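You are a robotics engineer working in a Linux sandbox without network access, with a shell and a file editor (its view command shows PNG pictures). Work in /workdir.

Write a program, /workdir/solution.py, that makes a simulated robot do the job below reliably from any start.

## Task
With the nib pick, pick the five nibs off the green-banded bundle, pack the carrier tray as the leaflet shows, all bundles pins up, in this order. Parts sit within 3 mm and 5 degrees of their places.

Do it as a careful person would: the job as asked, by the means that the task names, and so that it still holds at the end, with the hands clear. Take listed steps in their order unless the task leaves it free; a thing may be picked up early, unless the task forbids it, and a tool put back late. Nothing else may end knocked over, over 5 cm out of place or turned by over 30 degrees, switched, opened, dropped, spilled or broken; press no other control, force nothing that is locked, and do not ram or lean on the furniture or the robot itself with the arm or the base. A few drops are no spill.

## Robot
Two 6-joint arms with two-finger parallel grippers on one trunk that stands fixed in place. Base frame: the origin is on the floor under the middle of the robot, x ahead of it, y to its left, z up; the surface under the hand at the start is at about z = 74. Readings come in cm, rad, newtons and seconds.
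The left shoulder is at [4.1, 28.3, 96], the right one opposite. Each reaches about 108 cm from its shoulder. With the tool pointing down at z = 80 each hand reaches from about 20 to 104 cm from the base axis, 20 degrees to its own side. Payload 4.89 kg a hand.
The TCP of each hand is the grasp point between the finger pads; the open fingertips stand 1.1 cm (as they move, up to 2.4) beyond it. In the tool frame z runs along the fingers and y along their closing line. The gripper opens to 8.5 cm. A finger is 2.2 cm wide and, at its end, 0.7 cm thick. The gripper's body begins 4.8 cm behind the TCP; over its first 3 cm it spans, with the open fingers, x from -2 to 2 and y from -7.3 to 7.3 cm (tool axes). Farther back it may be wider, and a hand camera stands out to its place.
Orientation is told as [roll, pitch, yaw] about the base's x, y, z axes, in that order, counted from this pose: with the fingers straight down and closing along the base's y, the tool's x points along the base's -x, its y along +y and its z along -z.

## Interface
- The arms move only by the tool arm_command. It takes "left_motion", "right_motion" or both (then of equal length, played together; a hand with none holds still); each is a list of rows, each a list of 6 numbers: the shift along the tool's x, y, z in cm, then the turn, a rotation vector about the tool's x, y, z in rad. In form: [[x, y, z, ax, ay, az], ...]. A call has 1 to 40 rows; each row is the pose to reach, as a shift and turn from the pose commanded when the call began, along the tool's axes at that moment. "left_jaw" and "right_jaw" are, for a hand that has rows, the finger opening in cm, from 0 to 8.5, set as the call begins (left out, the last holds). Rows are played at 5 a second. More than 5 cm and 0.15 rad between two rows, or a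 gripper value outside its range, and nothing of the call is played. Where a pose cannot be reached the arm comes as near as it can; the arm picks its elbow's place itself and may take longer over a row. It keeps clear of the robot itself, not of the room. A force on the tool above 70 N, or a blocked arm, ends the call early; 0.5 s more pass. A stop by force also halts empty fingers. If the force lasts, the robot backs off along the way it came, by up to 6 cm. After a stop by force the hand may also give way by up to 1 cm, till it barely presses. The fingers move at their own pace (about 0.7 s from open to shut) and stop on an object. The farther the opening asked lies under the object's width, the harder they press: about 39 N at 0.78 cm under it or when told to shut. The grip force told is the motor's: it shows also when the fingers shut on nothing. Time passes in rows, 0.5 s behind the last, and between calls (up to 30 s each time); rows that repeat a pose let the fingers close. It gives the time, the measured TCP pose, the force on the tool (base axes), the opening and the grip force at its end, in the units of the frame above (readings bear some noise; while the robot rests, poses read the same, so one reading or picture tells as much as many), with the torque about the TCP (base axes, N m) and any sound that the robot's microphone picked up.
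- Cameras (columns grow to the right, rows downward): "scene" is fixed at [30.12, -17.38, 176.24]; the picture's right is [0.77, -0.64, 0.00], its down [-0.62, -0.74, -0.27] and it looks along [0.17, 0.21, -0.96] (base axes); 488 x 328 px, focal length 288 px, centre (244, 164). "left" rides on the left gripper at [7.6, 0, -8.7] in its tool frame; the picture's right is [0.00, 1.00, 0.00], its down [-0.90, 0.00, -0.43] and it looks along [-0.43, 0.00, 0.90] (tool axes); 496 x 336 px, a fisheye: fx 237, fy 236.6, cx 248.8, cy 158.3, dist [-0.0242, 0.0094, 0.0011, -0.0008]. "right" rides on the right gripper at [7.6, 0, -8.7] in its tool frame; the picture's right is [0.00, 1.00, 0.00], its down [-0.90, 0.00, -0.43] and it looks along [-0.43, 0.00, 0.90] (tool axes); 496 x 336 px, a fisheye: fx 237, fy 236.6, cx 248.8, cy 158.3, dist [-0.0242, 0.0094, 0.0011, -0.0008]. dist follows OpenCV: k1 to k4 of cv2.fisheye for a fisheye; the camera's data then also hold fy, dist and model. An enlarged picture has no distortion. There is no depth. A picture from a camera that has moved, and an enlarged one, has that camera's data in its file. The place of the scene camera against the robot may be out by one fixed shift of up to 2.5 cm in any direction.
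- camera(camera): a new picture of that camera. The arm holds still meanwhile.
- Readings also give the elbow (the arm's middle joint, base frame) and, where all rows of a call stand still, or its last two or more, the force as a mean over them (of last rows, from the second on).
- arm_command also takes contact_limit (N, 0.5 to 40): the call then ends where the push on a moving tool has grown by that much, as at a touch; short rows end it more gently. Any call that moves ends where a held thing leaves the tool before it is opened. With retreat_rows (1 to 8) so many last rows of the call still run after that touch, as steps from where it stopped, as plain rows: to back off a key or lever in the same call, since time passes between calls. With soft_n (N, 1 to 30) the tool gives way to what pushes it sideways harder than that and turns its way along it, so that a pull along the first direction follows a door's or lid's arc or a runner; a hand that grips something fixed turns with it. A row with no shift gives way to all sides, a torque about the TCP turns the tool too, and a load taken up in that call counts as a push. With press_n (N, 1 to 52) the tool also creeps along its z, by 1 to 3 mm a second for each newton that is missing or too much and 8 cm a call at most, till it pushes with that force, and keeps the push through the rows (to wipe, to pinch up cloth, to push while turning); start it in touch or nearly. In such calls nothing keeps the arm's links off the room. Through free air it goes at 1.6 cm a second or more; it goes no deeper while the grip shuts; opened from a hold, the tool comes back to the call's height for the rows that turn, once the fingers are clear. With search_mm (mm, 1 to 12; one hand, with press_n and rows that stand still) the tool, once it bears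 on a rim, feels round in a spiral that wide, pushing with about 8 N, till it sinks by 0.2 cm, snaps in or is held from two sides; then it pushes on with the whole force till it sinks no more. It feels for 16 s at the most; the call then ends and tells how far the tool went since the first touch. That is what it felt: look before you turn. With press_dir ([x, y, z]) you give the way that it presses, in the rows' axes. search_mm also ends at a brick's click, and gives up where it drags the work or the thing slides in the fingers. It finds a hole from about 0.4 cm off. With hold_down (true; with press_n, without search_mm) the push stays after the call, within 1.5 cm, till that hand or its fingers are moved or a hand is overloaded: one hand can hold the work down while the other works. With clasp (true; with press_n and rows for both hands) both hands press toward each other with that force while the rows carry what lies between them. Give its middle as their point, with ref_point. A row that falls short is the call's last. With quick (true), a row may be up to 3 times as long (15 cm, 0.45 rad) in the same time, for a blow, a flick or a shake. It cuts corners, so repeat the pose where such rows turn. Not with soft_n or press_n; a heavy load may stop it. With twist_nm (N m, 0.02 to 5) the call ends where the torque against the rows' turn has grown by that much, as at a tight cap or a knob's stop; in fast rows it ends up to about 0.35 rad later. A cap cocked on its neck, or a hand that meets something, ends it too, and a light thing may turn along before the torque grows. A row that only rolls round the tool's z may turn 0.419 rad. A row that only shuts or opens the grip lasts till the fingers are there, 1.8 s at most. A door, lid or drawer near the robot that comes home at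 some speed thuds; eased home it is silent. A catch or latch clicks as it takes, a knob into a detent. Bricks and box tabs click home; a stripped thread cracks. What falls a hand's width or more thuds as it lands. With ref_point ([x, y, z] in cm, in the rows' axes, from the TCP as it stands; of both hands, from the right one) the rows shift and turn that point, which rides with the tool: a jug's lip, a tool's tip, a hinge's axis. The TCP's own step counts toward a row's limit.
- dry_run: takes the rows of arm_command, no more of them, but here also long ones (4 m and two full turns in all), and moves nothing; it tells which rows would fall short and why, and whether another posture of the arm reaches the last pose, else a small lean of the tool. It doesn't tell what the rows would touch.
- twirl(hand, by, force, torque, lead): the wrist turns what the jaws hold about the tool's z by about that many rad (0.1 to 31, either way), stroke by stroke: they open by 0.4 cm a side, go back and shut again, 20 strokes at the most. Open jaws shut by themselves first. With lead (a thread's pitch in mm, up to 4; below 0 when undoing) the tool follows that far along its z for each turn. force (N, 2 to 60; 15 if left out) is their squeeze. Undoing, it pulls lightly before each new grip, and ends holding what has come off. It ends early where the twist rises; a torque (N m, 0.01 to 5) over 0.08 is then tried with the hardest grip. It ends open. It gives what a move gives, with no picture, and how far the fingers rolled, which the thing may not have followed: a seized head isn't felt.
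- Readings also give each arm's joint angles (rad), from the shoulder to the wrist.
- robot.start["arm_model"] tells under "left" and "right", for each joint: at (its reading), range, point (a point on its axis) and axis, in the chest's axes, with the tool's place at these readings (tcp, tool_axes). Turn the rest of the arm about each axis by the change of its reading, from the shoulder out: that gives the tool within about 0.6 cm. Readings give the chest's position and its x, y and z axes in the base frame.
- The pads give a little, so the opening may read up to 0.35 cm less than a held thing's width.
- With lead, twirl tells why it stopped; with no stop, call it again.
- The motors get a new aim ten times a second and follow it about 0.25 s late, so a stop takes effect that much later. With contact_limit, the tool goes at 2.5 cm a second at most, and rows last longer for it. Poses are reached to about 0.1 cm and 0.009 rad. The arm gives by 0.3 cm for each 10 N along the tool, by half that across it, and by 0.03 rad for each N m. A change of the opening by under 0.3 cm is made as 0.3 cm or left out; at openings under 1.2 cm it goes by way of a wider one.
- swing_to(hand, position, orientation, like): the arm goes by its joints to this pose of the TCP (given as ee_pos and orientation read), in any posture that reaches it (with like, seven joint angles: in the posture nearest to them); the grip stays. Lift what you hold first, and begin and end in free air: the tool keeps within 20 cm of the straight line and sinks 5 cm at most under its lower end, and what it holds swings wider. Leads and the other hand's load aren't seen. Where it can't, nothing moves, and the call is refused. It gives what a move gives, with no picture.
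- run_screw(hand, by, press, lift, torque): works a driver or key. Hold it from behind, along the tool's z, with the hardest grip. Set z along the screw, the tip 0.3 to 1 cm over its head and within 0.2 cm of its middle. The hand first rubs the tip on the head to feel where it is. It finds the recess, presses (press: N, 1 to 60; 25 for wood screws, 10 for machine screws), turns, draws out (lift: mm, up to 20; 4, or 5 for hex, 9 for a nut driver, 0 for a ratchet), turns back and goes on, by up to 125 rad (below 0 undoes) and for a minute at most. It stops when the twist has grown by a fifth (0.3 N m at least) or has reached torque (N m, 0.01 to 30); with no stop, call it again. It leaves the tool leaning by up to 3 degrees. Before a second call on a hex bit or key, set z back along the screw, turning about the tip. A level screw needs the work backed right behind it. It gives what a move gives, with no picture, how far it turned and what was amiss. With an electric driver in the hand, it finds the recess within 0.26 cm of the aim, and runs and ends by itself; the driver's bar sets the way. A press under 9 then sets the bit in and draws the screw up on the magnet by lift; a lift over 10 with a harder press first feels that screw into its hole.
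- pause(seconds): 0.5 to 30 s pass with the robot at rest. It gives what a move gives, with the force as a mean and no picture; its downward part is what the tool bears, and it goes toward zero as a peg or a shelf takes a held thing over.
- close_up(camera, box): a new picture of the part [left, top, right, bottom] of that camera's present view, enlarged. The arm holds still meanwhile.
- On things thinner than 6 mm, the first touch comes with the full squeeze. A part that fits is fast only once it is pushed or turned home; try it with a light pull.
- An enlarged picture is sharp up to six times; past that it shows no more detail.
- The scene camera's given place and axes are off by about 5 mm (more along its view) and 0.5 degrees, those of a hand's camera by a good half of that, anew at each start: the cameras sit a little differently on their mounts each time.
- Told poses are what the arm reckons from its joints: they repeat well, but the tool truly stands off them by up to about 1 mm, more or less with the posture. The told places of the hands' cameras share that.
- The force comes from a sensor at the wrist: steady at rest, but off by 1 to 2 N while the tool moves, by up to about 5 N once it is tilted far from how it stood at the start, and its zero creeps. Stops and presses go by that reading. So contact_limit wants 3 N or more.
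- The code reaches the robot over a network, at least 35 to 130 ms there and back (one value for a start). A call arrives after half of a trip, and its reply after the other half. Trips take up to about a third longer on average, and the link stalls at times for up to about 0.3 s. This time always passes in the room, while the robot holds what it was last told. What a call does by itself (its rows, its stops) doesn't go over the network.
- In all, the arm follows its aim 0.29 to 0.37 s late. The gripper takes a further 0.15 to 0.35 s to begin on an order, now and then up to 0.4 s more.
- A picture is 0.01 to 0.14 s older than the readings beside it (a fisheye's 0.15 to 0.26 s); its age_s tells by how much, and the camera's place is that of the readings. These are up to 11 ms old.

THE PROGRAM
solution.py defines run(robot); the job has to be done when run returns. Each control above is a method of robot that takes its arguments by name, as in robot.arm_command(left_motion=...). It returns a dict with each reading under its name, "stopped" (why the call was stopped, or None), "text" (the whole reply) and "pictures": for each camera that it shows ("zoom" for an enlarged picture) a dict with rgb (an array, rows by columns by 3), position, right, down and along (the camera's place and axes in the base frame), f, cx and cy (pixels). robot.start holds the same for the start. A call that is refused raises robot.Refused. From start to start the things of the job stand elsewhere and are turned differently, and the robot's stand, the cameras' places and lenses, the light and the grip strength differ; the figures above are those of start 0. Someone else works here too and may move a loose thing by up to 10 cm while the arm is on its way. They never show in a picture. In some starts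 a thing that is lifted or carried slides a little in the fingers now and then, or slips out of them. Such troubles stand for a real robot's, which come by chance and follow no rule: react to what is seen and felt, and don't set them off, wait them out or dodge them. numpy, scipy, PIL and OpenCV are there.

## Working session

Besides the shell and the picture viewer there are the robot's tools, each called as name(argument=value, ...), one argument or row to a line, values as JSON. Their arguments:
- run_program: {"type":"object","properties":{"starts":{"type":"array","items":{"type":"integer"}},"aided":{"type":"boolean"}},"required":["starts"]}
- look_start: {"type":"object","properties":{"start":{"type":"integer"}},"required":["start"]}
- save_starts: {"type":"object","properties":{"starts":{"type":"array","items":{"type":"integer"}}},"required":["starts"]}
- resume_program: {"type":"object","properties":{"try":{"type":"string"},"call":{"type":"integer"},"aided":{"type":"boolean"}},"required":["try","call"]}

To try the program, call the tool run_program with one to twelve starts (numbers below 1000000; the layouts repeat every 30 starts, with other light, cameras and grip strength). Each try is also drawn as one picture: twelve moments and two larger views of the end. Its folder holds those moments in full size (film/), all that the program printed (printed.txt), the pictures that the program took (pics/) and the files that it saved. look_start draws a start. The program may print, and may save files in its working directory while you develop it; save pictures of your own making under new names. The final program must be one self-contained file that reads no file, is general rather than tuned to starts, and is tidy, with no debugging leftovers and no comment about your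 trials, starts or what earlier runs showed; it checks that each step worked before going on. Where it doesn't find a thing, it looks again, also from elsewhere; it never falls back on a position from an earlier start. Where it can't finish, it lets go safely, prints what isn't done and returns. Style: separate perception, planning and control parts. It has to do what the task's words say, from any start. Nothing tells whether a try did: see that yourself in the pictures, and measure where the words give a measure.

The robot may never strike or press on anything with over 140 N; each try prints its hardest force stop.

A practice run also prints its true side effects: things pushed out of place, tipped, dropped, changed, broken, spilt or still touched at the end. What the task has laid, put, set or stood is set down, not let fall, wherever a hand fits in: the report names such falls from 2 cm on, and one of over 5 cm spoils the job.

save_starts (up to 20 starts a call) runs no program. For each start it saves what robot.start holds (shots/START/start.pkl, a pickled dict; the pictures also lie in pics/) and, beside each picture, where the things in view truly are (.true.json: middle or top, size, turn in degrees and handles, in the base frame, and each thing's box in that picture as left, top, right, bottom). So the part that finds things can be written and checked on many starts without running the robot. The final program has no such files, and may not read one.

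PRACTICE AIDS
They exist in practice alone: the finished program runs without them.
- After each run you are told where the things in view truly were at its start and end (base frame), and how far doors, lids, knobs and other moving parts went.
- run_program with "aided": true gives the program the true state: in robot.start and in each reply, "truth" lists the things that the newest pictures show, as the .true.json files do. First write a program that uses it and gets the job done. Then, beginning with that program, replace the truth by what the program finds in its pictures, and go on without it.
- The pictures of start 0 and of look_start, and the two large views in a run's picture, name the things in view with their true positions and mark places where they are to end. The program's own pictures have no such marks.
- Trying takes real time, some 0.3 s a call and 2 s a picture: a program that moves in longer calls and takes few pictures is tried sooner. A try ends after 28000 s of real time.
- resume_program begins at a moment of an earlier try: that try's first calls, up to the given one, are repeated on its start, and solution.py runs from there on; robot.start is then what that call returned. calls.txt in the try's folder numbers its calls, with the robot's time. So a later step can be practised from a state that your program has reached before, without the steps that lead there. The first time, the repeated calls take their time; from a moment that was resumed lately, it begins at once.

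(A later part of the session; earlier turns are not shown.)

```bash
cd /workdir && cat src/p_job.py
```

```text
# --------------------------------------------------- control: taking and putting

class Handler:
    """Takes things, carries them, and puts them down or into the tray."""

    def __init__(self, hands, bench, scout):
        self.hands, self.bench, self.scout = hands, bench, scout
        self.arms = {name: hand.arm for name, hand in hands.items()}

    def grasps_for(self, thing):
        if thing.kind in BUNDLES:
            return functools.partial(top_grasps, self.bench.one("tray")) if upright(thing.pose) else leaning_grasps
        if thing.kind == "divider":
            return edge_grasps if is_flat(thing) else functools.partial(divider_grasps, self.bench)
        return knob_grasps if thing.kind == "hood" else pick_grasps

    def can_take(self, hand, thing, grasps=None):
        return bool(workable_grasps(hand.arm, self.bench, thing, grasps or self.grasps_for(thing)))

    def taker(self, thing, grasps=None):
        """The hand to take a thing with, or None where neither can."""
        first = self.scout.hand_for(thing.middle)
        return next((hand for hand in (first, first.partner) if self.can_take(hand, thing, grasps)), None)

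    def approach(self, hand, thing, grasps):
        """Brings the open fingers before a thing and looks closely at it; gives the grasp."""
        for _ in range(3):
            options = workable_grasps(hand.arm, self.bench, thing, grasps)
            if not options:
                thing.margin = MARGIN
                raise thing.missing(f"the {hand.name} hand has no way to grasp the {thing.kind}")
            planned, opening = options[0]
            log("take", thing.kind, thing.middle, planned.p, planned.R[:, 2], opening)
            hand.travel(hand.arm.within(backed(planned, STAND_OFF)), jaw=opening)
            self.scout.check(hand, thing)
            tool = nearest_grasp(grasps(thing.pose), planned)
            if tool and pose_distance(tool, planned) < 0.8:
                hand.move(hand.arm.within(backed(tool, STAND_OFF - 0.5)), rest=0)
                return tool
        raise thing.missing(f"the {thing.kind} does not stay put")

    def take(self, thing, hand=None, grasps=None):
        """Grips a thing and lifts it; gives the hand that holds it."""
        hand = hand or self.taker(thing, grasps) or self.scout.hand_for(thing.middle)
        tool, flat = self.approach(hand, thing, grasps or self.grasps_for(thing)), is_flat(thing)
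        if (hand.lower(tool, 4) if flat else hand.creep(tool, 7)) > 0.6:
            thing.margin = np.clip(self.bench.clearance(tool, hand.gap, [thing]), thing.margin, 0.4) + 0.2
            hand.move(hand.arm.within(backed(tool, STAND_OFF)), step=2.0, touching=True)
            raise thing.missing(f"the fingers met something on their way to the {thing.kind}")
        if flat:
            hand.move(hand.pose.shifted(UP * 0.14), touching=True)
        if apart(thing.middle, self.bench.one("tray").pose.p) > 9:
            thing.home = thing.pose
        hand.grip(thing)
        thing.margin = MARGIN
        if flat:
            hand.shift(way_out(self.bench, thing) + UP * 0.1, step=0.2, rest=0, touching=True)
        hand.move(hand.aim.shifted(UP * (0.4 if thing.kind == "tray" else 2.5)), step=0.8, rest=0, touching=True)
        return hand

    def fetch(self, thing, place):
        """Takes a thing with a hand that also reaches a place, passing it on by way of the table if need be."""
        hand = self.taker(thing)
        if hand and hand.arm.slack(place) < min(0, hand.partner.arm.slack(place)) - 1:
            hand = hand.partner
            if not self.can_take(hand, thing):
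                self.bring_near(thing)
        return self.take(thing, hand)

    def bring_near(self, thing):
        """Moves a thing to a free place that both hands reach."""
        hand = self.take(thing, grasps=shifting_grasps if thing.kind in BUNDLES and lying(thing.pose) else None)
        self.put_down(hand, near=[self.bench.front + 12, self.bench.middle_line(), TABLE])

    def set_down(self, hand, pose):
        """Sets the load down at a pose on the bench."""
        thing, tool = hand.load, pose @ hand.held.inverse()
        hand.travel(hand.arm.within(tool.shifted(UP * 3)))
        height = hand.lower(tool, 15 if thing.kind == "divider" and not is_flat(thing) else 4)
        log("set down", thing.kind, pose.p, round(height, 2))
        if height > 1.5:
            hand.shift(UP * 3, touching=True)
            self.bench.add("obstacle", Pose([*pose.p[:2], TABLE]))
            raise Trouble(f"something is in the way of setting the {thing.kind} down")
        if hand.width == DIVIDER_HEIGHT:
            hand.move(hand.pose.shifted(UP * 0.1), touching=True)
        hand.let_go()
        thing.pose = Pose([*thing.pose.p[:2], pose.p[2]], pose.R)

    def put_down(self, hand, near=None):
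        """Frees a hand: the pick goes on its rest, anything else where there is room."""
        thing = hand.load
        if thing.kind == "tray":
            hand.lower(hand.aim.shifted(UP * (TABLE - thing.pose.p[2])), 4)
            hand.let_go()
            return self.bench.update(thing, Pose([*thing.pose.p[:2], TABLE], about_z(thing.pose.yaw)))
        if thing.kind == "pick":
            pose = self.bench.one("rest").pose.shifted(UP * PICK_REST)
        else:
            tray, goal = self.bench.one("tray").pose, next(self.tray_goals([thing]), None)
            keep_off = [tray.blend(goal, share).p for share in (0.5, 1.0)] if goal else []
            pose = free_place(hand.arm, self.bench, thing, hand.held, np.array(near or thing.middle), keep_off) or thing.home
        if pose is None:
            raise Trouble(f"there is no room to put the {thing.kind} down")
        self.set_down(hand, pose)

    def stand_up(self, thing, slots_up=True):
        """Stands a lying bundle on its caps, or a flat divider on an edge."""
        if thing.kind in BUNDLES and not self.taker(thing):
            self.bring_near(thing)
        hand = self.take(thing)
        if thing.kind == "divider":
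            if not 5.0 < abs(hand.held.p[0]) < 7.2:
                self.put_down(hand)
                self.take(thing, hand)
            hand = self.pass_divider(hand, slots_up)
        self.put_down(hand)

    def pass_divider(self, giver, slots_up):
        """Hands a divider that is held by its edges to the other hand, which takes it by its faces."""
        thing, taker = giver.load, giver.partner
        giving, taking = hand_over(self.arms, self.bench, giver.name, giver.held, slots_up)
        giver.travel(giving)
        taker.travel(backed(taking, 9), jaw=5.0)
        try:
            if taker.creep(taking, 7) > 0.6:
                raise Trouble("the fingers met something on their way to the divider")
            taker.grip(thing)
        except Trouble:
            taker.move(backed(taking, 9), step=2.0, touching=True)
            raise
        giver.let_go()
        giver.park()
        return taker

    def hover(self, hand, seat):
        """Brings the load over its seat, by what the hand's camera shows of both; gives the seat as it will be taken."""
        thing, tray = hand.load, self.bench.one("tray")
        option = easiest_seat(hand.arm, self.bench, thing.kind, seat, hand.held)
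        if option is None:
            raise Trouble(f"the {hand.name} hand cannot reach the place of the {thing.kind}")
        over = lambda: hand.arm.within(tray.pose @ option.shifted(UP * FITS[thing.kind].hover) @ hand.held.inverse())
        hand.travel(over())
        for _ in range(3):
            self.scout.check_load(hand)
            if thing.kind != "hood":
                self.scout.check(hand, tray)
            change = apart(hand.aim.p, over().p)
            hand.move(over(), step=1.0)
            if change < 0.5:
                break
        return option

    def seat(self, hand, seat):
        """Lowers the load into its seat in the tray, lets go, and looks how it sits."""
        thing, tray, fit = hand.load, self.bench.one("tray"), FITS[hand.load.kind]
        option = self.hover(hand, seat)
        tool = tray.pose @ option @ hand.held.inverse()
        height = hand.insert(tool, fit)
        log("lowered", thing.kind, round(height, 2))
        if height > fit.sunk:
            hand.move(hand.arm.within(tool.shifted(UP * max(fit.hover, height + 2))), step=1.0, touching=True)
            raise Trouble(f"the {thing.kind} does not go into its place")
        hand.let_go(NARROW if thing.kind in BUNDLES else WIDE)
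        thing.seat, thing.pose = option, tray.pose @ option
        if thing.kind == "hood":
            return self.press_home(hand, thing, tool.R)
        if thing.kind == "divider" and abs(height) > 0.25:
            self.press_home(hand, thing, tool.R)
        hand.move(hand.arm.within(hand.aim.shifted(UP * 3)), jaw=8.5)
        self.scout.check(hand, tray)
        self.scout.check(hand, thing)
        log("misfit", thing.kind, round(self.misfit(thing), 2))

    def press_home(self, hand, thing, axes):
        """Presses on a divider or the hood with shut fingers, and feels whether it is down."""
        top = thing.pose.p + UP * (KNOB_TOP if thing.kind == "hood" else DIVIDER_HEIGHT / 2)
        tool = Pose(top - axes @ [1.1 * np.sign(-axes[2, 0]) * (abs(axes[2, 0]) > 0.05), 0, fingertip(0.0)], axes)
        hand.move(hand.arm.within(tool.shifted(UP * 3)), jaw=0.0, rest=5)
        height = hand.lower(tool, 15)
        log("pressed", round(height, 2))
        hand.shift(UP * 5, step=2.0, touching=True)
        if abs(height + 0.1) > 0.45:
            raise thing.missing(f"the {thing.kind} does not sit at the height of its place")

    def misfit(self, thing):
        return apart(thing.pose.p, self.bench.one("tray").pose(thing.seat.p))

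    def tray_goals(self, without):
        """Where the tray may be slid to, if its places are not all in reach."""
        if tray_slack(self.arms, self.bench, self.bench.one("tray").pose) < -0.2:
            yield from tray_moves(self.arms, self.bench, without)

    def bring_tray(self):
        bench, tray = self.bench, self.bench.one("tray")
        for goal, hand in itertools.product(itertools.islice(self.tray_goals([]), 8), self.hands.values()):
            grasps = functools.partial(sliding_grasps, hand.arm, bench, goal)
            if workable_grasps(hand.arm, bench, tray, grasps):
                log("tray goal", goal.p, np.degrees(wrap(goal.yaw - tray.pose.yaw)))
                self.take(tray, hand, grasps)
                hand.move(goal.shifted(UP * 0.4) @ hand.held.inverse(), step=1.0, contact_limit=12, touching=True)
                self.put_down(hand)
                return self.scout.confirm(self.scout.look(tray.pose.p, hand=hand), tray)


# ---------------------------------------------------------- control: the nibs

class NibPicker:
    """Works at the cap end of the green bundle, which the other hand holds still."""

    TRIES, PUSH, STROKE = 3, 3.5, 0.35

    def __init__(self, hand, scout):
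        self.hand, self.scout = hand, scout

    def clear(self, cap):
        """Scrapes at the nibs till the pictures show none."""
        tries = np.zeros(len(NIBS), int)
        while True:
            cap, present = self.inspect(cap)
            if not len(present):
                return
            index = present[tries[present].argmin()]
            if tries[index] == self.TRIES:
                raise Trouble("a nib does not come off")
            self.scout.check_load(self.hand)
            self.scrape(cap(NIBS[index]), cap.R[:, 2], (-1) ** tries[index])
            tries[index] += 1

    def inspect(self, cap):
        """The cap's pose, and the numbers of the nibs that are still on it."""
        views = []
        for side in (-1, 1):
            self.hand.move(needle_at(cap.p + CAP_NORMAL * 2 + [3 * side, 0, -1.5], self.hand.held), step=2.0)
            views.append(self.hand.zoom(cap.p, 6.5))
        cap = find_cap(views, cap, 1.0)
        if cap is None:
            raise Trouble("the cap of the green bundle does not show")
        reliefs = np.array([np.mean([nib_relief(view, nib) for view in views]) for nib in cap(NIBS)])
        log("cap", cap.p, "reliefs", reliefs)
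        return cap, np.flatnonzero(reliefs > 2.5)

    def scrape(self, nib, normal, way):
        """Sets the needle firmly on the floor of the recess beside a nib, then draws it to and fro through the nib."""
        hand, across = self.hand, unit(np.cross(UP, normal)) * way
        frame = Pose(nib, np.column_stack([across, np.cross(normal, across), normal]))
        start, drift = np.array([-self.STROKE, 0.0]), np.zeros(2)
        at = lambda spot, out: needle_at(frame([*(spot - drift), out]), hand.held)
        hand.follow([at(start, 1.2), at(start, 0.4)], step=1.0, rest=4)
        resting = hand.partner.force
        for out in np.arange(0.15, -0.7, -0.08):
            hand.play([at(start, out)] * 3, touching=True)
            push = (resting - hand.partner.force) @ normal
            if push > self.PUSH:
                break
            if push < 1.0:
                drift += 0.6 * (frame.local(hand.pose(hand.held([NEEDLE, 0, 0])))[:2] - start)
        log("floor at", round(out, 2), round(push, 1), drift, frame.local(hand.pose(hand.held([NEEDLE, 0, 0]))))
        strokes = np.array([[1, 0], [1, 0.07], [-1, 0.07], [-1, -0.07], [1, -0.07]]) * [self.STROKE, 1]
        hand.follow([at(spot, out) for spot in strokes], step=0.15, touching=True)
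        hand.move(at(strokes[-1], 1.2), step=0.5, rest=0, touching=True)


# ----------------------------------------------------------- control: the job

class Job:
    """The steps of the task, each checked, and tried again where it failed."""

    ATTEMPTS = 10
    TOLERANCE = 0.24

    def __init__(self, robot):
        self.bench = Bench()
        self.hands = {name: Hand(robot, name, self.bench) for name in HANDS}
        for name, hand in self.hands.items():
            hand.partner = self.hands[OTHER[name]]
        self.scout = Scout(self.hands, self.bench)
        self.handler = Handler(self.hands, self.bench, self.scout)
        self.troubles = (Trouble, robot.Refused, ValueError)
        self.nibs_off = False

    def steps(self):
        return [("look over the bench", self.scout.survey), ("pick the nibs off the green bundle", self.pick_nibs),
                ("put the pick back", self.stow_pick), ("fit the dividers", self.pack_dividers),
                ("put the green bundle in the middle", self.pack_green), ("pack the eight other bundles", self.pack_bundles),
                ("fit the hood", self.fit_hood)]

    def run(self):
        steps = self.steps()
        while steps and self.persist(*steps[0]):
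            steps.pop(0)
        self.withdraw()
        print("Not done: " + "; ".join(name for name, _ in steps) if steps else "The job is done.")

    def persist(self, name, step):
        """Tries a step till it works; each new try begins with empty hands and everything found again."""
        log("STEP", name)
        failures, packed = 0, self.packed()
        while failures < self.ATTEMPTS:
            try:
                self.restore_order()
                step()
                return True
            except self.troubles as trouble:
                print(f"Could not yet {name}: {trouble}.")
                log_trace()
                failures = 1 if self.packed() > packed else failures + 1
                packed = max(packed, self.packed())
        return False

    def packed(self):
        return sum(bool(thing.seat) for thing in self.bench.things)

    def restore_order(self):
        lost = [thing for thing in self.bench.things if thing.lost]
        for hand in reversed(self.hands.values()):
            if hand.load:
                with contextlib.suppress(Trouble):
                    self.scout.find_lost()
            if hand.load:
                self.handler.put_down(hand)
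        self.scout.find_lost()
        for thing in lost:
            thing.seat = seat_under(self.bench.one("tray").pose, thing)

    def withdraw(self):
        """Frees both hands, in the last resort by lowering the load where it is, and takes them away."""
        def lower_here(hand):
            hand.lower(hand.aim.shifted(UP * (TABLE - hand.aim.p[2])), 5)
            hand.let_go()

        for hand in sorted(reversed(self.hands.values()), key=lambda hand: not hand.load):
            for action in (self.handler.put_down, self.handler.put_down, lower_here, Hand.park):
                with contextlib.suppress(*self.troubles):
                    if hand.load or action is Hand.park:
                        action(hand)

    def pick_nibs(self):
        left, right, handler = self.hands["left"], self.hands["right"], self.handler
        green, pick = self.bench.one("green bundle"), self.bench.one("pick")
        if self.nibs_off:
            return
        if not handler.can_take(left, green, leaning_grasps):
            handler.bring_near(green)
        handler.take(green, left, leaning_grasps)
        showing = showing_pose(self.bench, left.held) @ left.held.inverse()
        left.travel(showing.shifted([0, 14, 0]))
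        handler.take(pick, right)
        cap = showing @ left.held @ Pose(R=HALF_TURN)
        right.travel(needle_at(cap([0, 0, 6]), right.held))
        try:
            left.move(showing, step=2.0)
            NibPicker(right, self.scout).clear(cap)
            self.nibs_off = True
        finally:
            right.shift(CAP_NORMAL * 4, touching=True)
            left.shift([0, 14, 0], touching=True)
        self.scout.check_load(right)
        handler.put_down(right)
        self.scout.check(right, pick)
        handler.put_down(left)

    def stow_pick(self):
        pick, hand = self.bench.one("pick"), self.hands["right"]
        if np.linalg.norm(pick.pose.p - self.bench.one("rest").pose(UP * PICK_REST)) > 2.0:
            self.handler.take(pick, hand)
            self.handler.put_down(hand)
            self.scout.check(hand, pick)

    def free_places(self, kind, places):
        taken = [thing.seat.p for thing in self.bench.all(kind) if thing.seat]
        return [place for place in places if all(apart(place.p, other) > 1 for other in taken)]

    def pack_dividers(self):
        bench, handler, tray = self.bench, self.handler, self.bench.one("tray")
        for thing in filter(is_flat, bench.loose("divider")):
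            handler.stand_up(thing, slots_up=sum(upright(other.pose) for other in bench.all("divider")) < 2)
        while seats := self.free_places("divider", DIVIDER_SEATS):
            handler.bring_tray()
            place = tray.pose(seats[0].p)
            fitting = [thing for thing in bench.loose("divider") if upright(thing.pose) == upright(seats[0])]
            if not fitting:
                raise Trouble("no divider stands the right way up")
            thing = min(fitting, key=lambda thing: (apart(thing.middle, place) > 2, thing.middle[0]))
            handler.seat(handler.fetch(thing, place), seats[0])

    def pack_bundle(self, thing, cell):
        handler = self.handler
        if not upright(thing.pose):
            handler.stand_up(thing)
        handler.seat(handler.fetch(thing, self.bench.one("tray").pose(cell.p)), cell)
        self.centre(thing)

    def centre(self, thing):
        """Sets a packed bundle into its cell anew while it stands off the middle."""
        for _ in range(2):
            if self.handler.misfit(thing) > self.TOLERANCE:
                cell = Pose(thing.seat.p)
                self.handler.seat(self.handler.fetch(thing, thing.middle), cell)

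    def pack_green(self):
        for green in self.bench.loose("green bundle"):
            self.handler.bring_tray()
            self.pack_bundle(green, Pose(MIDDLE_CELL))

    def pack_bundles(self):
        bench, handler, tray = self.bench, self.handler, self.bench.one("tray")
        self.pack_green()
        while loose := bench.loose("bundle"):
            handler.bring_tray()
            loose.sort(key=lambda thing: (thing.middle[1] < bench.middle_line(), not upright(thing.pose)))
            ways = [(thing, None) for thing in loose] + [(thing, shifting_grasps) for thing in loose if lying(thing.pose)]
            thing = next((thing for thing, grasps in ways if handler.taker(thing, grasps)), loose[0])
            hand = self.scout.hand_for(thing.middle)
            advantage = lambda cell: hand.arm.slack(tray.pose(cell.p)) - hand.partner.arm.slack(tray.pose(cell.p))
            self.pack_bundle(thing, max(self.free_places("bundle", map(Pose, CELLS)), key=advantage))

    def inspect_tray(self, hand):
        """Makes sure that all nine bundles stand in their cells."""
        tray, packed = self.bench.one("tray"), self.bench.all(*BUNDLES)
        self.scout.confirm(self.scout.look(tray.pose.p + UP * 3, 24, hand=hand), tray)
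        view = hand.zoom(tray.pose.p + UP * CORE, 20)
        for thing in packed:
            self.scout.confirm(view, thing)
        for thing in packed:
            self.centre(thing)

    def fit_hood(self):
        handler, tray = self.handler, self.bench.one("tray")
        for hood in self.bench.loose("hood"):
            self.pack_bundles()
            self.inspect_tray(handler.taker(hood) or self.scout.hand_for(tray.pose.p))
            handler.seat(handler.fetch(hood, tray.pose.p), HOOD_SEAT)


def run(robot):
    Job(robot).run()
```

```bash
cd /workdir && cat src/k_plan.py src/j_room.py
```

```text
# ---------------------------------------------------------- planning: grasps
# A grasp generator gives (cost, tool pose) for a thing's pose.

WIDTH = {"bundle": 4.03, "green bundle": 4.03, "divider": 0.3, "pick": 1.04, "hood": 2.5, "tray": 1.04}
WIDE, NARROW = 1.55, 0.78  # by how much the fingers open beyond a thing's width
TOP_GRIP = 6.53
STAND_OFF = 6.0


def is_flat(thing):
    return thing.kind == "divider" and lying(thing.pose)


def grip_width(thing, tool):
    """How wide a thing is between the fingers."""
    if abs(tool.R[:, 1] @ thing.pose.R[:, 2]) > 0.7:
        return DIVIDER_HEIGHT if thing.kind == "divider" else PINS
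    return WIDTH[thing.kind]


def span(thing, tool):
    """How far the fingers must be apart to pass over a thing that may stand askew between them."""
    if thing.kind == "divider" and not lying(thing.pose):
        return DIVIDER_THICK + 2 * abs(tool.local(crest_of(thing.pose).p)[1])
    return grip_width(thing, tool)


def top_grasps(tray, pose):
    """Straight down on a standing bundle; the tray's diagonals are among the directions."""
    for yaw in wrap(tray.pose.yaw + np.radians(np.arange(0, 180, 15)), np.pi):
        yield abs(yaw) / 3, Pose(pose.p + UP * TOP_GRIP, tool_axes(yaw))


def leaning_grasps(pose):
    """On a bundle's pin half, leaning toward the pins, so that it can be stood up or laid down."""
    axis = pose.R[:, 2]
    backs = [heading(a) for a in np.radians(np.arange(0, 360, 30))] if upright(pose) else [UP]
    spots = ((4.3, 0.8), (3.6, 0.8), (4.3, 1.35))
    for back, lean, (along, out), camera in itertools.product(backs, np.radians([45, 37, 53, 29]), spots, (-1, 1)):
        z = -(axis * np.sin(lean) + back * np.cos(lean))
        y = camera * np.cross(axis, back)
        axes = np.column_stack([np.cross(y, z), y, z])
        yield abs(lean - np.pi / 4) * 2 - along / 2 + out - axes[2, 0] / 4, Pose(pose.p + axis * along + back * out, axes)


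def shifting_grasps(pose):
    """Straight down on a lying bundle that is hemmed in: across it anywhere along its length, or end to end."""
    ways = [(along, 0.0, WIDTH["bundle"]) for along in (3.0, 1.8, 4.2, 0.8, 5.2, 0.0)] + [(PINS / 2, np.pi / 2, PINS)]
    for (along, swing, width), depth, flip in itertools.product(ways, (1.0, 0.5), (0, np.pi)):
        tips = Pose(pose(UP * along) - UP * depth, tool_axes(bearing(pose.R[:, 2]) + swing + flip))
        yield abs(along - 3) / 3 + swing / 3 - depth, tips @ Pose(-UP * fingertip(width))


def pick_grasps(pose):
    """Leaning back from the needle, so that the hand's camera looks along the pick."""
    axes = tool_axes(pose.yaw + np.pi, -np.pi / 4)
    yield 0.0, Pose(pose.p - pose.R[:, 0] + UP * max(1.3, TABLE + 2.62 - pose.p[2]), axes)


def divider_grasps(bench, pose):
    """On the faces of a standing divider; a far one is leant toward the robot or taken off its middle."""
    crest, racked = crest_of(pose), bench.floor(pose.p) > TABLE
    tilts = (0, 0.04, -0.04, 0.08, -0.08) if racked else (0, 0.08, -0.08, 0.16, -0.16, 0.25, -0.25, 0.35, -0.35)
    for yaw, tilt, pitch in itertools.product((0, np.pi), tilts, (0, 0.2, -0.2)):
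        pivot, depth = (DIVIDER_HEIGHT, 1.8) if racked else (0.75, 1.5)
        tips = crest @ Pose(-UP * pivot, turn([tilt, 0, 0])) @ Pose(UP * (pivot - depth), tool_axes(yaw, pitch))
        yield 6 * abs(tilt) + 3 * abs(pitch), tips @ Pose(-UP * fingertip(0.3))


def edge_grasps(pose):
    """Across a flat divider, near an end, so that the other hand can take its middle."""
    for along, end, yaw in itertools.product((6.3, 5.5, 7.0, 7.4, 7.7, 7.9, 4.0, 0.0), (-1, 1), (0, np.pi)):
        tips = Pose(pose.p - UP * 0.02, about_z(pose.yaw)) @ Pose([end * along, 0, 0], tool_axes(yaw))
        yield abs(along - 6.3), tips @ Pose(-UP * fingertip(DIVIDER_HEIGHT))


def knob_grasps(pose):
    """On the hood's knob, square to its sides; pitched where that helps to reach it."""
    for quarter, pitch in itertools.product(range(4), (0, 0.2, 0.35, 0.5, 0.65)):
        tips = pose @ Pose(UP * (HOOD_ROOF + 0.2 + 1.1 * np.sin(pitch)), tool_axes(quarter * np.pi / 2, pitch))
        yield 2 * pitch + abs(wrap(pose.yaw + quarter * np.pi / 2)) / 5, tips @ Pose(-UP * fingertip(2.5))


def wall_grasps(pose):
    """On a wall of the tray, over its flange."""
    for quarter, along, yaw, pitch in itertools.product(range(4), (0, -5, 5), (0, np.pi), (0, 0.25, 0.5)):
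        tips = pose @ Pose(R=about_z(quarter * np.pi / 2)) @ Pose([along, 7.87, 2.2], tool_axes(yaw, pitch))
        yield pitch + abs(along) / 15, tips @ Pose(-UP * fingertip(1.0))


def backed(tool, distance):
    """The tool drawn back along its fingers."""
    return tool @ Pose(-UP * distance)


def workable_grasps(arm, bench, thing, grasps):
    """The grasps that an arm can reach and that leave room for the fingers, each with its opening, the best first."""
    rated = []
    for cost, tool in grasps(thing.pose):
        ease = min(arm.ease(tool), arm.ease(backed(tool, 2.5)))
        if ease < 0.02 or arm.ease(arm.within(backed(tool, STAND_OFF))) < 0:
            continue
        for narrower, opening in enumerate(span(thing, tool) + np.array([WIDE, NARROW])):
            room = min(bench.clearance(backed(tool, d), opening, [thing]) + d / 5 for d in (0, 1, 2.5, STAND_OFF))
            if room > thing.margin:
                rated.append((cost + 0.1 / (room + 0.05) + 0.05 / ease + 0.2 * narrower, tool, opening))
    return [grasp[1:] for grasp in sorted(rated, key=lambda grasp: grasp[0])]


def centred(kind, held):
    """A thing's pose in the tool frame once the closing fingers have lined it up."""
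    if kind == "tray" or kind in BUNDLES and abs(held.R[1, 2]) > 0.7:
        return held
    for axis in {"divider": np.argsort(np.abs(held.R[1]))[:2], "pick": (0,)}.get(kind, (2,)):
        line = held.R[:, axis]
        held = Pose(held.p, turn(np.cross(line, unit(line * [1, 0, 1]))) @ held.R)
    return Pose(held.p * [1, 0, 1], held.R)


def way_out(bench, thing):
    """A small sideways shift that lets a flat divider rise past what overhangs it."""
    points = thing.pose(thing.cloud()) + np.outer(np.arange(0.1, 2.6, 0.4), UP)[:, None]
    room = lambda shift: min(bench.distances(points + shift, [thing]).min(), 0.3) - np.linalg.norm(shift) / 10
    return max((thing.pose.R[:, 2] * [1, 1, 0] * aside for aside in np.arange(-0.6, 0.61, 0.1)), key=room)


def nearest_grasp(grasps, former):
    return min((tool for _, tool in grasps), key=lambda tool: pose_distance(tool, former), default=None)


# ---------------------------------------------------------- planning: places

CELLS = [np.array([i, j, 0.0]) * CELL + UP * TRAY_FLOOR for i in (-1, 0, 1) for j in (-1, 0, 1) if i or j]
MIDDLE_CELL = UP * TRAY_FLOOR
HOOD_SEAT = Pose(UP * TRAY_LEDGE)

# Two dividers with the slots up, then two across them with the slots down.
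DIVIDER_SEATS = [Pose(R=about_z(layer * np.pi / 2)) @ Pose([0, side * SLOT, TRAY_FLOOR + DIVIDER_HEIGHT / 2], way_up)
                 for layer, way_up in enumerate((np.eye(3), HALF_TURN)) for side in (-1, 1)]

# Heights over the seat: to hover at, of its mouth, and under which a thing is in; then the step
# of a sideways search for the mouth, and the push in N that tells of a stop.
Fit = collections.namedtuple("Fit", "hover mouth sunk play push")
FITS = {"bundle": Fit(8.2, 3.8, 1.5, 0.25, 4), "divider": Fit(5.6, 3.95, 1.2, 0.13, 6), "hood": Fit(5.4, 1.12, 0.85, 0.2, 5)}
FITS["green bundle"] = FITS["bundle"]


def seat_under(tray, thing):
    """The seat that a thing is seen to be in, or None."""
    seats = {"bundle": map(Pose, CELLS), "green bundle": [Pose(MIDDLE_CELL)], "divider": DIVIDER_SEATS, "hood": [HOOD_SEAT]}
    pose = tray.inverse() @ thing.pose
    return next((seat for seat in seats.get(thing.kind, []) if np.linalg.norm(pose.p - seat.p) < 0.8 and pose.R[:, 2] @ seat.R[:, 2] > 0.9), None)


def equivalent_seats(kind, seat, held):
    """The poses in the tray that are as good as `seat`, for a thing held at `held` in the tool frame."""
    if kind in BUNDLES:
        facing = bearing(held.R.T @ [-1.0, 0, 0])
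        return [Pose(seat.p, about_z(np.pi / 4 + k * np.pi / 2 - facing)) for k in range(4)]
    count = 4 if kind == "hood" else 2
    return [seat @ Pose(R=about_z(k * 2 * np.pi / count)) for k in range(count)]


def easiest_seat(arm, bench, kind, seat, held):
    """The equivalent seat that the arm serves best, or None."""
    tray, rated = bench.one("tray").pose, []
    for option in equivalent_seats(kind, seat, held):
        tool = tray @ option @ held.inverse()
        ease = min(arm.ease(tool), arm.ease(tool.shifted(UP * 7)))
        if ease > 0.02 and bench.before_backdrop(tool(gripper_cloud(4.0))).min() > 0.5:
            rated.append((abs(wrap(bearing(-tool.R[:, 0]) - bearing(tool.p - arm.points[0]))) + 0.1 / ease, option))
    return min(rated, key=lambda pair: pair[0])[1] if rated else None


def tray_slack(arms, bench, tray):
    """By how much the places in a tray lie within reach and before the backdrop."""
    cells = tray(CELLS)
    left, right = (arms[name].slack(cells) for name in HANDS)
    order = np.argsort(right - left)
    dividers = arms["left"].slack(tray([seat.p for seat in DIVIDER_SEATS]))
    return min(left[order[:4]].min(), right[order[4:]].min(), dividers.min(), bench.before_backdrop(cells).min() - 2.5)


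def tray_moves(arms, bench, without):
    """Poses with everything in reach that the tray can be slid to, the nearest first."""
    tray = bench.one("tray")
    rim = np.vstack([filled(box(8.4, 0, z, z, y=8.4), 1.0) @ about_z(k * np.pi / 2).T for k in range(4) for z in (0.2, 2.0, 3.2)])
    room = lambda pose: bench.distances(pose(rim), [tray] + without).min()
    steps = itertools.product(np.arange(-30, 9, 1.0), np.arange(-18, 18.1, 1.5), np.radians([0, -15, 15, -28, 28]))
    steps = sorted(steps, key=lambda step: np.hypot(*step[:2]) + 12 * abs(step[2]))
    least = min(room(tray.pose) - 0.1, 0.5)
    for margin, (dx, dy, dyaw) in itertools.product((0.8, 0.1), steps):
        goal = Pose(tray.pose.p + [dx, dy, 0], about_z(dyaw) @ tray.pose.R)
        if tray_slack(arms, bench, goal) > margin and goal(rim)[:, 0].min() > bench.front and room(goal) > margin + 0.4:
            if all(room(tray.pose.blend(goal, share)) > least for share in np.arange(0.1, 1, 0.1)):
                yield goal


def sliding_grasps(arm, bench, goal, pose):
    """The grasps on the tray's wall that also serve where it is slid to."""
    for (cost, tool), (_, there) in zip(wall_grasps(pose), wall_grasps(goal)):
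        if arm.ease(there) > 0.1 and bench.clearance(there, WIDTH["tray"] + WIDE, [bench.one("tray")]) > 0.3:
            yield cost, tool


def free_spots(arm, bench, near, without, radius):
    """Places in a bin or on the table with `radius` cm of room round them, the nearest first."""
    grid = np.moveaxis(np.mgrid[-24:24.1:1.5, -30:30.1:1.5], 0, -1).reshape(-1, 2)
    spots = np.column_stack([near[:2] + grid, np.full(len(grid), TABLE)])
    spots = spots[(spots[:, 0] > bench.front + radius + 1) & (arm.slack(spots) > 3)]
    ys = [thing.pose.p[1] for thing in bench.all("bin")]
    spots = spots[(spots[:, 1] > min(ys) - 10) & (spots[:, 1] < max(ys) + 10)]
    spots[:, 2] = [bench.floor(spot) for spot in spots]
    blocks = [block for thing in bench.things if thing not in without for block in thing.blocks()]
    room = np.min([block.distances(spots + UP * z) for block in blocks for z in (0.3, 2.0)] + [bench.before_backdrop(spots) - 4], axis=0)
    cost = np.linalg.norm((spots - near)[:, :2], axis=1) / 6 - np.minimum(room, radius + 2)
    return [spots[i] for i in np.argsort(cost) if room[i] > radius]


def resting_pose(thing, held):
    """How a held thing can rest on a level floor at the origin, turned so that the side to take it from looks along x."""
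    base = Pose()
    if thing.kind in BUNDLES and abs(held.R[2, 2]) < 0.3:
        return Pose([-BAND, 0, 2.0], about_z(-bearing(TOOL_DOWN @ held.R[:, 2])) @ TOOL_DOWN @ held.R)
    if thing.kind == "divider":
        upward = int(np.abs(held.R[2]).argmax())
        side = -np.sign(held.R[2, upward])
        base = Pose(UP * thing.shape[0].half[upward], turn([side * np.pi / 2 if upward == 1 else (side < 0) * np.pi, 0, 0]))
    return Pose(R=about_z(-bearing(base.R @ held.R.T @ [-0.3, 0, -1]))) @ base


def free_place(arm, bench, thing, held, near, keep_off):
    """A pose in which a held thing can be put down with room to take it again, or None."""
    base, width = resting_pose(thing, held), grip_width(thing, thing.pose @ held.inverse())
    body, room = base(thing.cloud()), 2.2 if lying(base) else 0.7
    for spot in free_spots(arm, bench, near, [thing], 9.0 if thing.kind == "hood" else 3.0)[:150]:
        if any(apart(spot, point) < 15.5 for point in keep_off) or (spot[2] > TABLE and thing.kind not in BUNDLES):
            continue
        for yaw in np.radians(sorted(range(0, 360, 30), key=lambda degrees: abs(degrees - 180))):
            place = Pose(spot, about_z(yaw))
            tool = place @ base @ held.inverse()
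            if (bench.distances(place(body), [thing]).min() > room and place(body)[:, 0].min() > bench.front
                    and min(arm.ease(tool), arm.ease(tool.shifted(UP * 9))) > 0.2
                    and bench.clearance(tool.shifted(UP * 0.6 * (width == DIVIDER_HEIGHT)), width + WIDE, [thing]) > 0.55):
                return place @ base
    return None


def hand_over(arms, bench, giver, held, slots_up):
    """Tool poses for the hand that holds a divider by its edges, and for the other, which takes it by its faces."""
    slant = np.array([0, SIDE[giver], 1]) / np.sqrt(2)
    face, slots = slant * -np.sign(held.R[2, 1]), slant * [1, -1, 1] * (1 if slots_up else -1)
    options = []
    for swing, yaw in itertools.product((0, 0.3, -0.3), (0, np.pi)):
        divider = Pose([bench.front + 14, bench.middle_line(), bench.top() + 5],
                       about_z(swing) @ np.column_stack([np.cross(face, slots), face, slots]))
        giving, crest = divider @ held.inverse(), divider @ Pose(R=np.eye(3) if slots_up else HALF_TURN)
        taking = crest @ Pose([-0.8 * np.sign(crest.local(giving.p)[0]), 0, 0.1 + fingertip(0.3)], tool_axes(yaw))
        options.append((min(arms[giver].ease(giving), arms[OTHER[giver]].ease(taking), 0.5) - abs(swing) / 10, giving, taking))
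    return max(options, key=lambda option: option[0])[1:]


# The green bundle is held with its cap toward the right hand, whose needle comes up at it from the side.

CAP_NORMAL = np.array([0.0, -0.966, 0.259])
PICKING_AXES = tool_axes(-np.pi / 2, -np.pi / 3)


def showing_pose(bench, held):
    """The pose in which the held green bundle shows its cap, over the free strip between the bins."""
    back = np.cross(CAP_NORMAL, [1.0, 0, 0])
    frame = Pose([bench.front + 11, bench.middle_line() + 3, bench.top() + 6.5],
                 np.column_stack([back, np.cross(back, CAP_NORMAL), -CAP_NORMAL]))
    return frame @ Pose(R=about_z(-bearing(held.R.T @ -UP)))


def needle_at(point, held):
    """The tool pose that puts the held pick's needle at a point."""
    return Pose(point - PICKING_AXES @ held([NEEDLE, 0, 0]), PICKING_AXES)


def vantage(arm, bench, target, distance, yaw=0.0, pitch=-0.15, lean=0.0, roll=0.0):
    """A tool pose from which the hand's camera sees a point from about that distance, or None."""
    outward = bearing(np.asarray(target) - arm.points[0])
    for extra in np.arange(0, 0.9, 0.1):
        axes = turn(heading(outward + np.pi / 2) * -extra) @ turn(heading(yaw) * lean) @ tool_axes(yaw, pitch) @ about_z(roll)
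        for reach in np.arange(distance, distance + 16, 2.0):
            tool = Pose(np.asarray(target) - axes @ (CAMERA_AT + reach * (CAMERA_AXIS + [0.11, 0, 0.05])), axes)
            points = tool(gripper_cloud(8.5))
            if points[:, 2].min() > bench.top() + 5 and bench.before_backdrop(points).min() > 2:
                break
        if arm.ease(tool) > 0.1 and bench.before_backdrop(points).min() > 2:
            return tool
    return None


def sweep(arm, start, joints, goal, spacing):
    """Poses along a straight way to `goal`, turning the way that the joints allow."""
    there = arm.posture(goal)
    if there is None:
        raise Trouble(f"a hand cannot reach {goal.p.round()}")
    first, last = (turn_vector(pose.R @ arm.chain(q)[0].R.T) for pose, q in ((start, joints), (goal, there)))
    count = 1 + int(max(np.linalg.norm(goal.p - start.p) / spacing, np.abs(there - joints).max() / 0.11))
    return [Pose(start.p + (goal.p - start.p) * share,
                 turn(first * (1 - share) + last * share) @ arm.chain(joints + (there - joints) * share)[0].R)
            for share in np.linspace(0, 1, count + 1)]


def way_over(arm, bench, start, joints, goal, cloud):
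    """Poses that lead to `goal`, or to over it, with gripper and load (`cloud`) above everything and before the backdrop."""
    poses = sweep(arm, start, joints, goal, 4.0)
    lifts = np.array([max(0.0, bench.top() + 1.2 - pose(cloud)[:, 2].min()) for pose in poses])
    lifts[1:-1] = ndimage.maximum_filter1d(lifts, 3)[1:-1]
    way = []
    for index, (pose, lift) in enumerate(zip(poses, lifts)):
        pose = pose.shifted(UP * lift)
        if 0 < index < len(poses) - 1:
            pose = pose.shifted([np.clip(bench.before_backdrop(pose(cloud)).min() - 1.5, -10, 0), 0, 0])
        way.append(arm.within(pose) if lift or 0 < index < len(poses) - 1 else pose)
    return way


# ------------------------------------------------ planning: the bench's things

class Block:
    """A box whose edges along z are rounded."""

    def __init__(self, pose, half, radius=0.0):
        self.pose, self.half, self.radius = pose, np.array(half, float), radius

    def distances(self, points):
        beyond = np.abs(self.pose.local(points)) - self.half
        flat, high = beyond[..., :2] + self.radius, beyond[..., 2]
        side = np.linalg.norm(np.maximum(flat, 0), axis=-1) + np.minimum(flat.max(axis=-1), 0) - self.radius
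        return np.hypot(np.maximum(side, 0), np.maximum(high, 0)) + np.minimum(np.maximum(side, high), 0)

    def solid(self):
        x, y, z = self.half
        if not self.radius:
            return self.pose(box(x, y, -z, z))
        return self.pose(np.vstack([rounded(x, y, self.radius, level) for level in (-z, z)]))


def slab(half_x, half_y, low, high, x=0.0, y=0.0, radius=0.0):
    return Block(Pose([x, y, (low + high) / 2]), (half_x, half_y, (high - low) / 2), radius)


def walls(half_x, half_y, thick, high):
    return ([slab(thick / 2, half_y, 0, high, x=side * (half_x - thick / 2)) for side in (-1, 1)]
            + [slab(half_x, thick / 2, 0, high, y=side * (half_y - thick / 2)) for side in (-1, 1)])


SHAPES = {
    "bundle": [slab(2.1, 2.1, 0, RIM, radius=2.1), slab(1.3, 1.3, RIM, PINS, radius=1.3)],
    "divider": [slab(DIVIDER_HALF, DIVIDER_THICK / 2, -DIVIDER_HEIGHT / 2, DIVIDER_HEIGHT / 2)],
    "pick": [slab(NEEDLE, 0.6, -PICK_RADIUS, PICK_RADIUS)],
    "rest": [slab(3.9, 1.4, 0, 0.4, x=-0.55)] + [slab(0.4, 1.35, 0, 1.9, x=x) for x in (-3.3, 2.2)],
    "hood": [slab(HOOD_HALF, HOOD_HALF, 0, HOOD_ROOF), slab(1.3, 1.3, HOOD_ROOF, KNOB_TOP, radius=1.3)],
    "tray": walls(7.95, 7.95, 0.6, TRAY_RIM) + walls(8.4, 8.4, 0.6, TRAY_LEDGE) + [slab(7.5, 7.5, 0, TRAY_FLOOR)],
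    "rack": [slab(6.0, 5.8, 0, 1.6), slab(1.2, 8.1, 0, 0.7)],
    "obstacle": [slab(3.0, 3.0, 0, 4.0, radius=3.0)],
    "bin": walls(*BIN_HALF, 0.9, BIN_RIM) + walls(*BIN_HALF, 1.4, 1.5) + walls(*BIN_HALF, 1.9, 0.8),
}
SHAPES["green bundle"] = SHAPES["bundle"]
MARGIN = 0.05
FLOORS = {"bin": (BIN_HALF, BIN_FLOOR), "tray": (8.0, TRAY_FLOOR), "rack": ((6.0, 5.8), RACK_FLOOR)}


class Thing:
    """Something on the bench or in a hand, as it was last seen."""

    def __init__(self, kind, pose):
        self.kind, self.pose, self.shape = kind, pose, SHAPES[kind]
        self.seat = None  # its pose in the tray, once it is packed
        self.home = None  # where it was last taken from, outside of the tray
        self.margin = MARGIN  # the room that the fingers need round it
        self.lost = False

    def missing(self, reason):
        """Notes that the thing has to be found again, and gives the trouble to raise."""
        self.lost, self.seat = True, None
        return Trouble(reason)

    @property
    def middle(self):
        return self.pose([0, 0, BAND]) if self.kind in BUNDLES else self.pose.p

    def blocks(self):
        return [Block(self.pose @ part.pose, part.half, part.radius) for part in self.shape]

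    def solids(self):
        return [block.solid() for block in self.blocks()]

    def cloud(self):
        """Points all over the thing, in its own frame."""
        return np.vstack([filled(block.solid(), 1.0) for block in self.shape])


def filled(solid, spacing):
    """Points about `spacing` apart on the lines between the corners of a convex solid."""
    corners = solid[np.unique(np.round(solid / spacing * 2), axis=0, return_index=True)[1]] if len(solid) > 16 else solid
    lines = [np.linspace(a, b, 2 + int(np.linalg.norm(a - b) / spacing)) for a, b in itertools.combinations(corners, 2)]
    points = np.vstack([corners] + lines)
    return np.vstack([corners, points[np.unique(np.round(points / spacing), axis=0, return_index=True)[1]]])


@functools.lru_cache(maxsize=None)
def gripper_cloud(gap):
    """Points all over the gripper, its camera and the wrist, in the tool frame."""
    profile = lambda corners, half: np.array([[x, y, z] for x, z in corners for y in (-half, half)])
    rear = [profile([(9, -8.3), (10, -10.5), (7.7, -11.6), (6.5, -9.3), (3, -10), (3, -12)], 1.3),
            box(1.3, 1.3, -12, -8.3, x=-4.3), np.vstack([ring(3.9, -9.5, 8), ring(5.0, -24, 8)])]
    solids = gripper_solids(gap)
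    return np.vstack([filled(solid, 0.45) for solid in solids[:2]] + [filled(solid, 1.2) for solid in solids[2:] + rear])


class Bench:
    """What is known of the table and the things on it."""

    BACKDROP_LEAN = np.radians(25)

    def __init__(self):
        self.things = []
        self.backdrop = (np.zeros(1), np.full(1, 500.0))
        self.front = 0.0

    def all(self, *kinds):
        return [thing for thing in self.things if thing.kind in kinds]

    def one(self, kind):
        return next(iter(self.all(kind)), None)

    def loose(self, *kinds):
        return [thing for thing in self.all(*kinds) if not thing.seat]

    def add(self, kind, pose):
        self.things.append(Thing(kind, pose))
        return self.things[-1]

    def update(self, thing, pose):
        """Notes a thing's new pose; the tray takes along what is packed in it."""
        if thing.kind == "tray":
            quarters = round(wrap(thing.pose.yaw - pose.yaw) / (np.pi / 2))
            pose = pose @ Pose(R=about_z(quarters * np.pi / 2))
            for packed in self.things:
                if packed.seat:
                    packed.pose = pose @ thing.pose.inverse() @ packed.pose
        thing.pose = pose

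    def floor(self, point):
        """The height of what a thing at this place rests on."""
        for thing in self.all(*FLOORS):
            half, floor = FLOORS[thing.kind]
            if np.all(np.abs(thing.pose.local([point[0], point[1], TABLE])[:2]) < half):
                return TABLE + floor
        return TABLE

    def in_container(self, points):
        """Which points lie over a bin or the tray."""
        return np.any([np.all(np.abs(thing.pose.local(points)[..., :2]) < (BIN_HALF if thing.kind == "bin" else 8.4), axis=-1)
                       for thing in self.all("bin", "tray") if not thing.lost], axis=0)

    def middle_line(self):
        return np.mean([thing.pose.p[1] for thing in self.all("bin")])

    def register(self, kind, pose, count):
        """Takes note of a thing that was seen: a known one, a lost one, or a new one of `count` in all."""
        seen = Thing(kind, pose)
        kin = self.all(*(BUNDLES if kind in BUNDLES else [kind]))
        twins = [thing for thing in kin if not thing.lost and np.linalg.norm(thing.middle - seen.middle) < 2.0]
        lost = [thing for thing in self.all(kind) if thing.lost]
        if twins or self.before_backdrop(seen.middle) < 0 or seen.middle[0] < self.front - 3:
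            return
        if lost:
            thing = min(lost, key=lambda thing: apart(thing.middle, seen.middle))
            thing.lost = False
            self.update(thing, pose)
        elif len(self.all(kind)) < count:
            self.things.append(seen)

    def add_fixtures(self):
        """The pick's rest and the dividers' rack, which lie under what they carry."""
        pick, poses = self.one("pick").pose, [thing.pose for thing in self.all("divider") if not lying(thing.pose)]
        self.add("rest", pick.shifted(-UP * PICK_REST))
        in_row = lambda a, b: abs(a.local(b.p)[0]) < 0.7 and abs(wrap(a.local(b.p)[1], RACK_PITCH)) < 0.3
        if poses:
            last = max(poses, key=lambda a: (sum(in_row(a, b) for b in poses), a.p[0]))
            yaw = wrap(last.yaw + np.pi / 2, np.pi)
            self.add("rack", Pose([*(last.p - heading(yaw) * 1.5 * RACK_PITCH)[:2], TABLE], about_z(yaw)))

    def top(self):
        return max([TABLE + TRAY_FLOOR + PINS] + [thing.pose.p[2] + KNOB_TOP for thing in self.all("hood") if thing.seat])

    def before_backdrop(self, points):
        foot = np.interp(points[..., 1], *self.backdrop)
        return (foot - points[..., 0]) * np.cos(self.BACKDROP_LEAN) + (points[..., 2] - TABLE) * np.sin(self.BACKDROP_LEAN)

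    def distances(self, points, without=()):
        """How far each point is from the things and the backdrop, up to 3 cm."""
        nearest = np.minimum(self.before_backdrop(points), 3.0)
        low = points[..., 2] < self.top() + 3
        if low.any():
            some = points[low]
            centre, span = (some.max(axis=0) + some.min(axis=0)) / 2, np.linalg.norm(np.ptp(some, axis=0)) / 2
            for block in [block for thing in self.things if thing not in without and not thing.lost for block in thing.blocks()]:
                if np.linalg.norm(block.pose.p - centre) < span + np.linalg.norm(block.half) + 3:
                    nearest[low] = np.minimum(nearest[low], block.distances(some))
        return nearest

    def clearance(self, tool, gap, without=()):
        """How far the gripper stays from the things and the table."""
        points = tool(gripper_cloud(round(gap, 1)))
        return min(self.distances(points, without).min(), points[:, 2].min() - TABLE)
```

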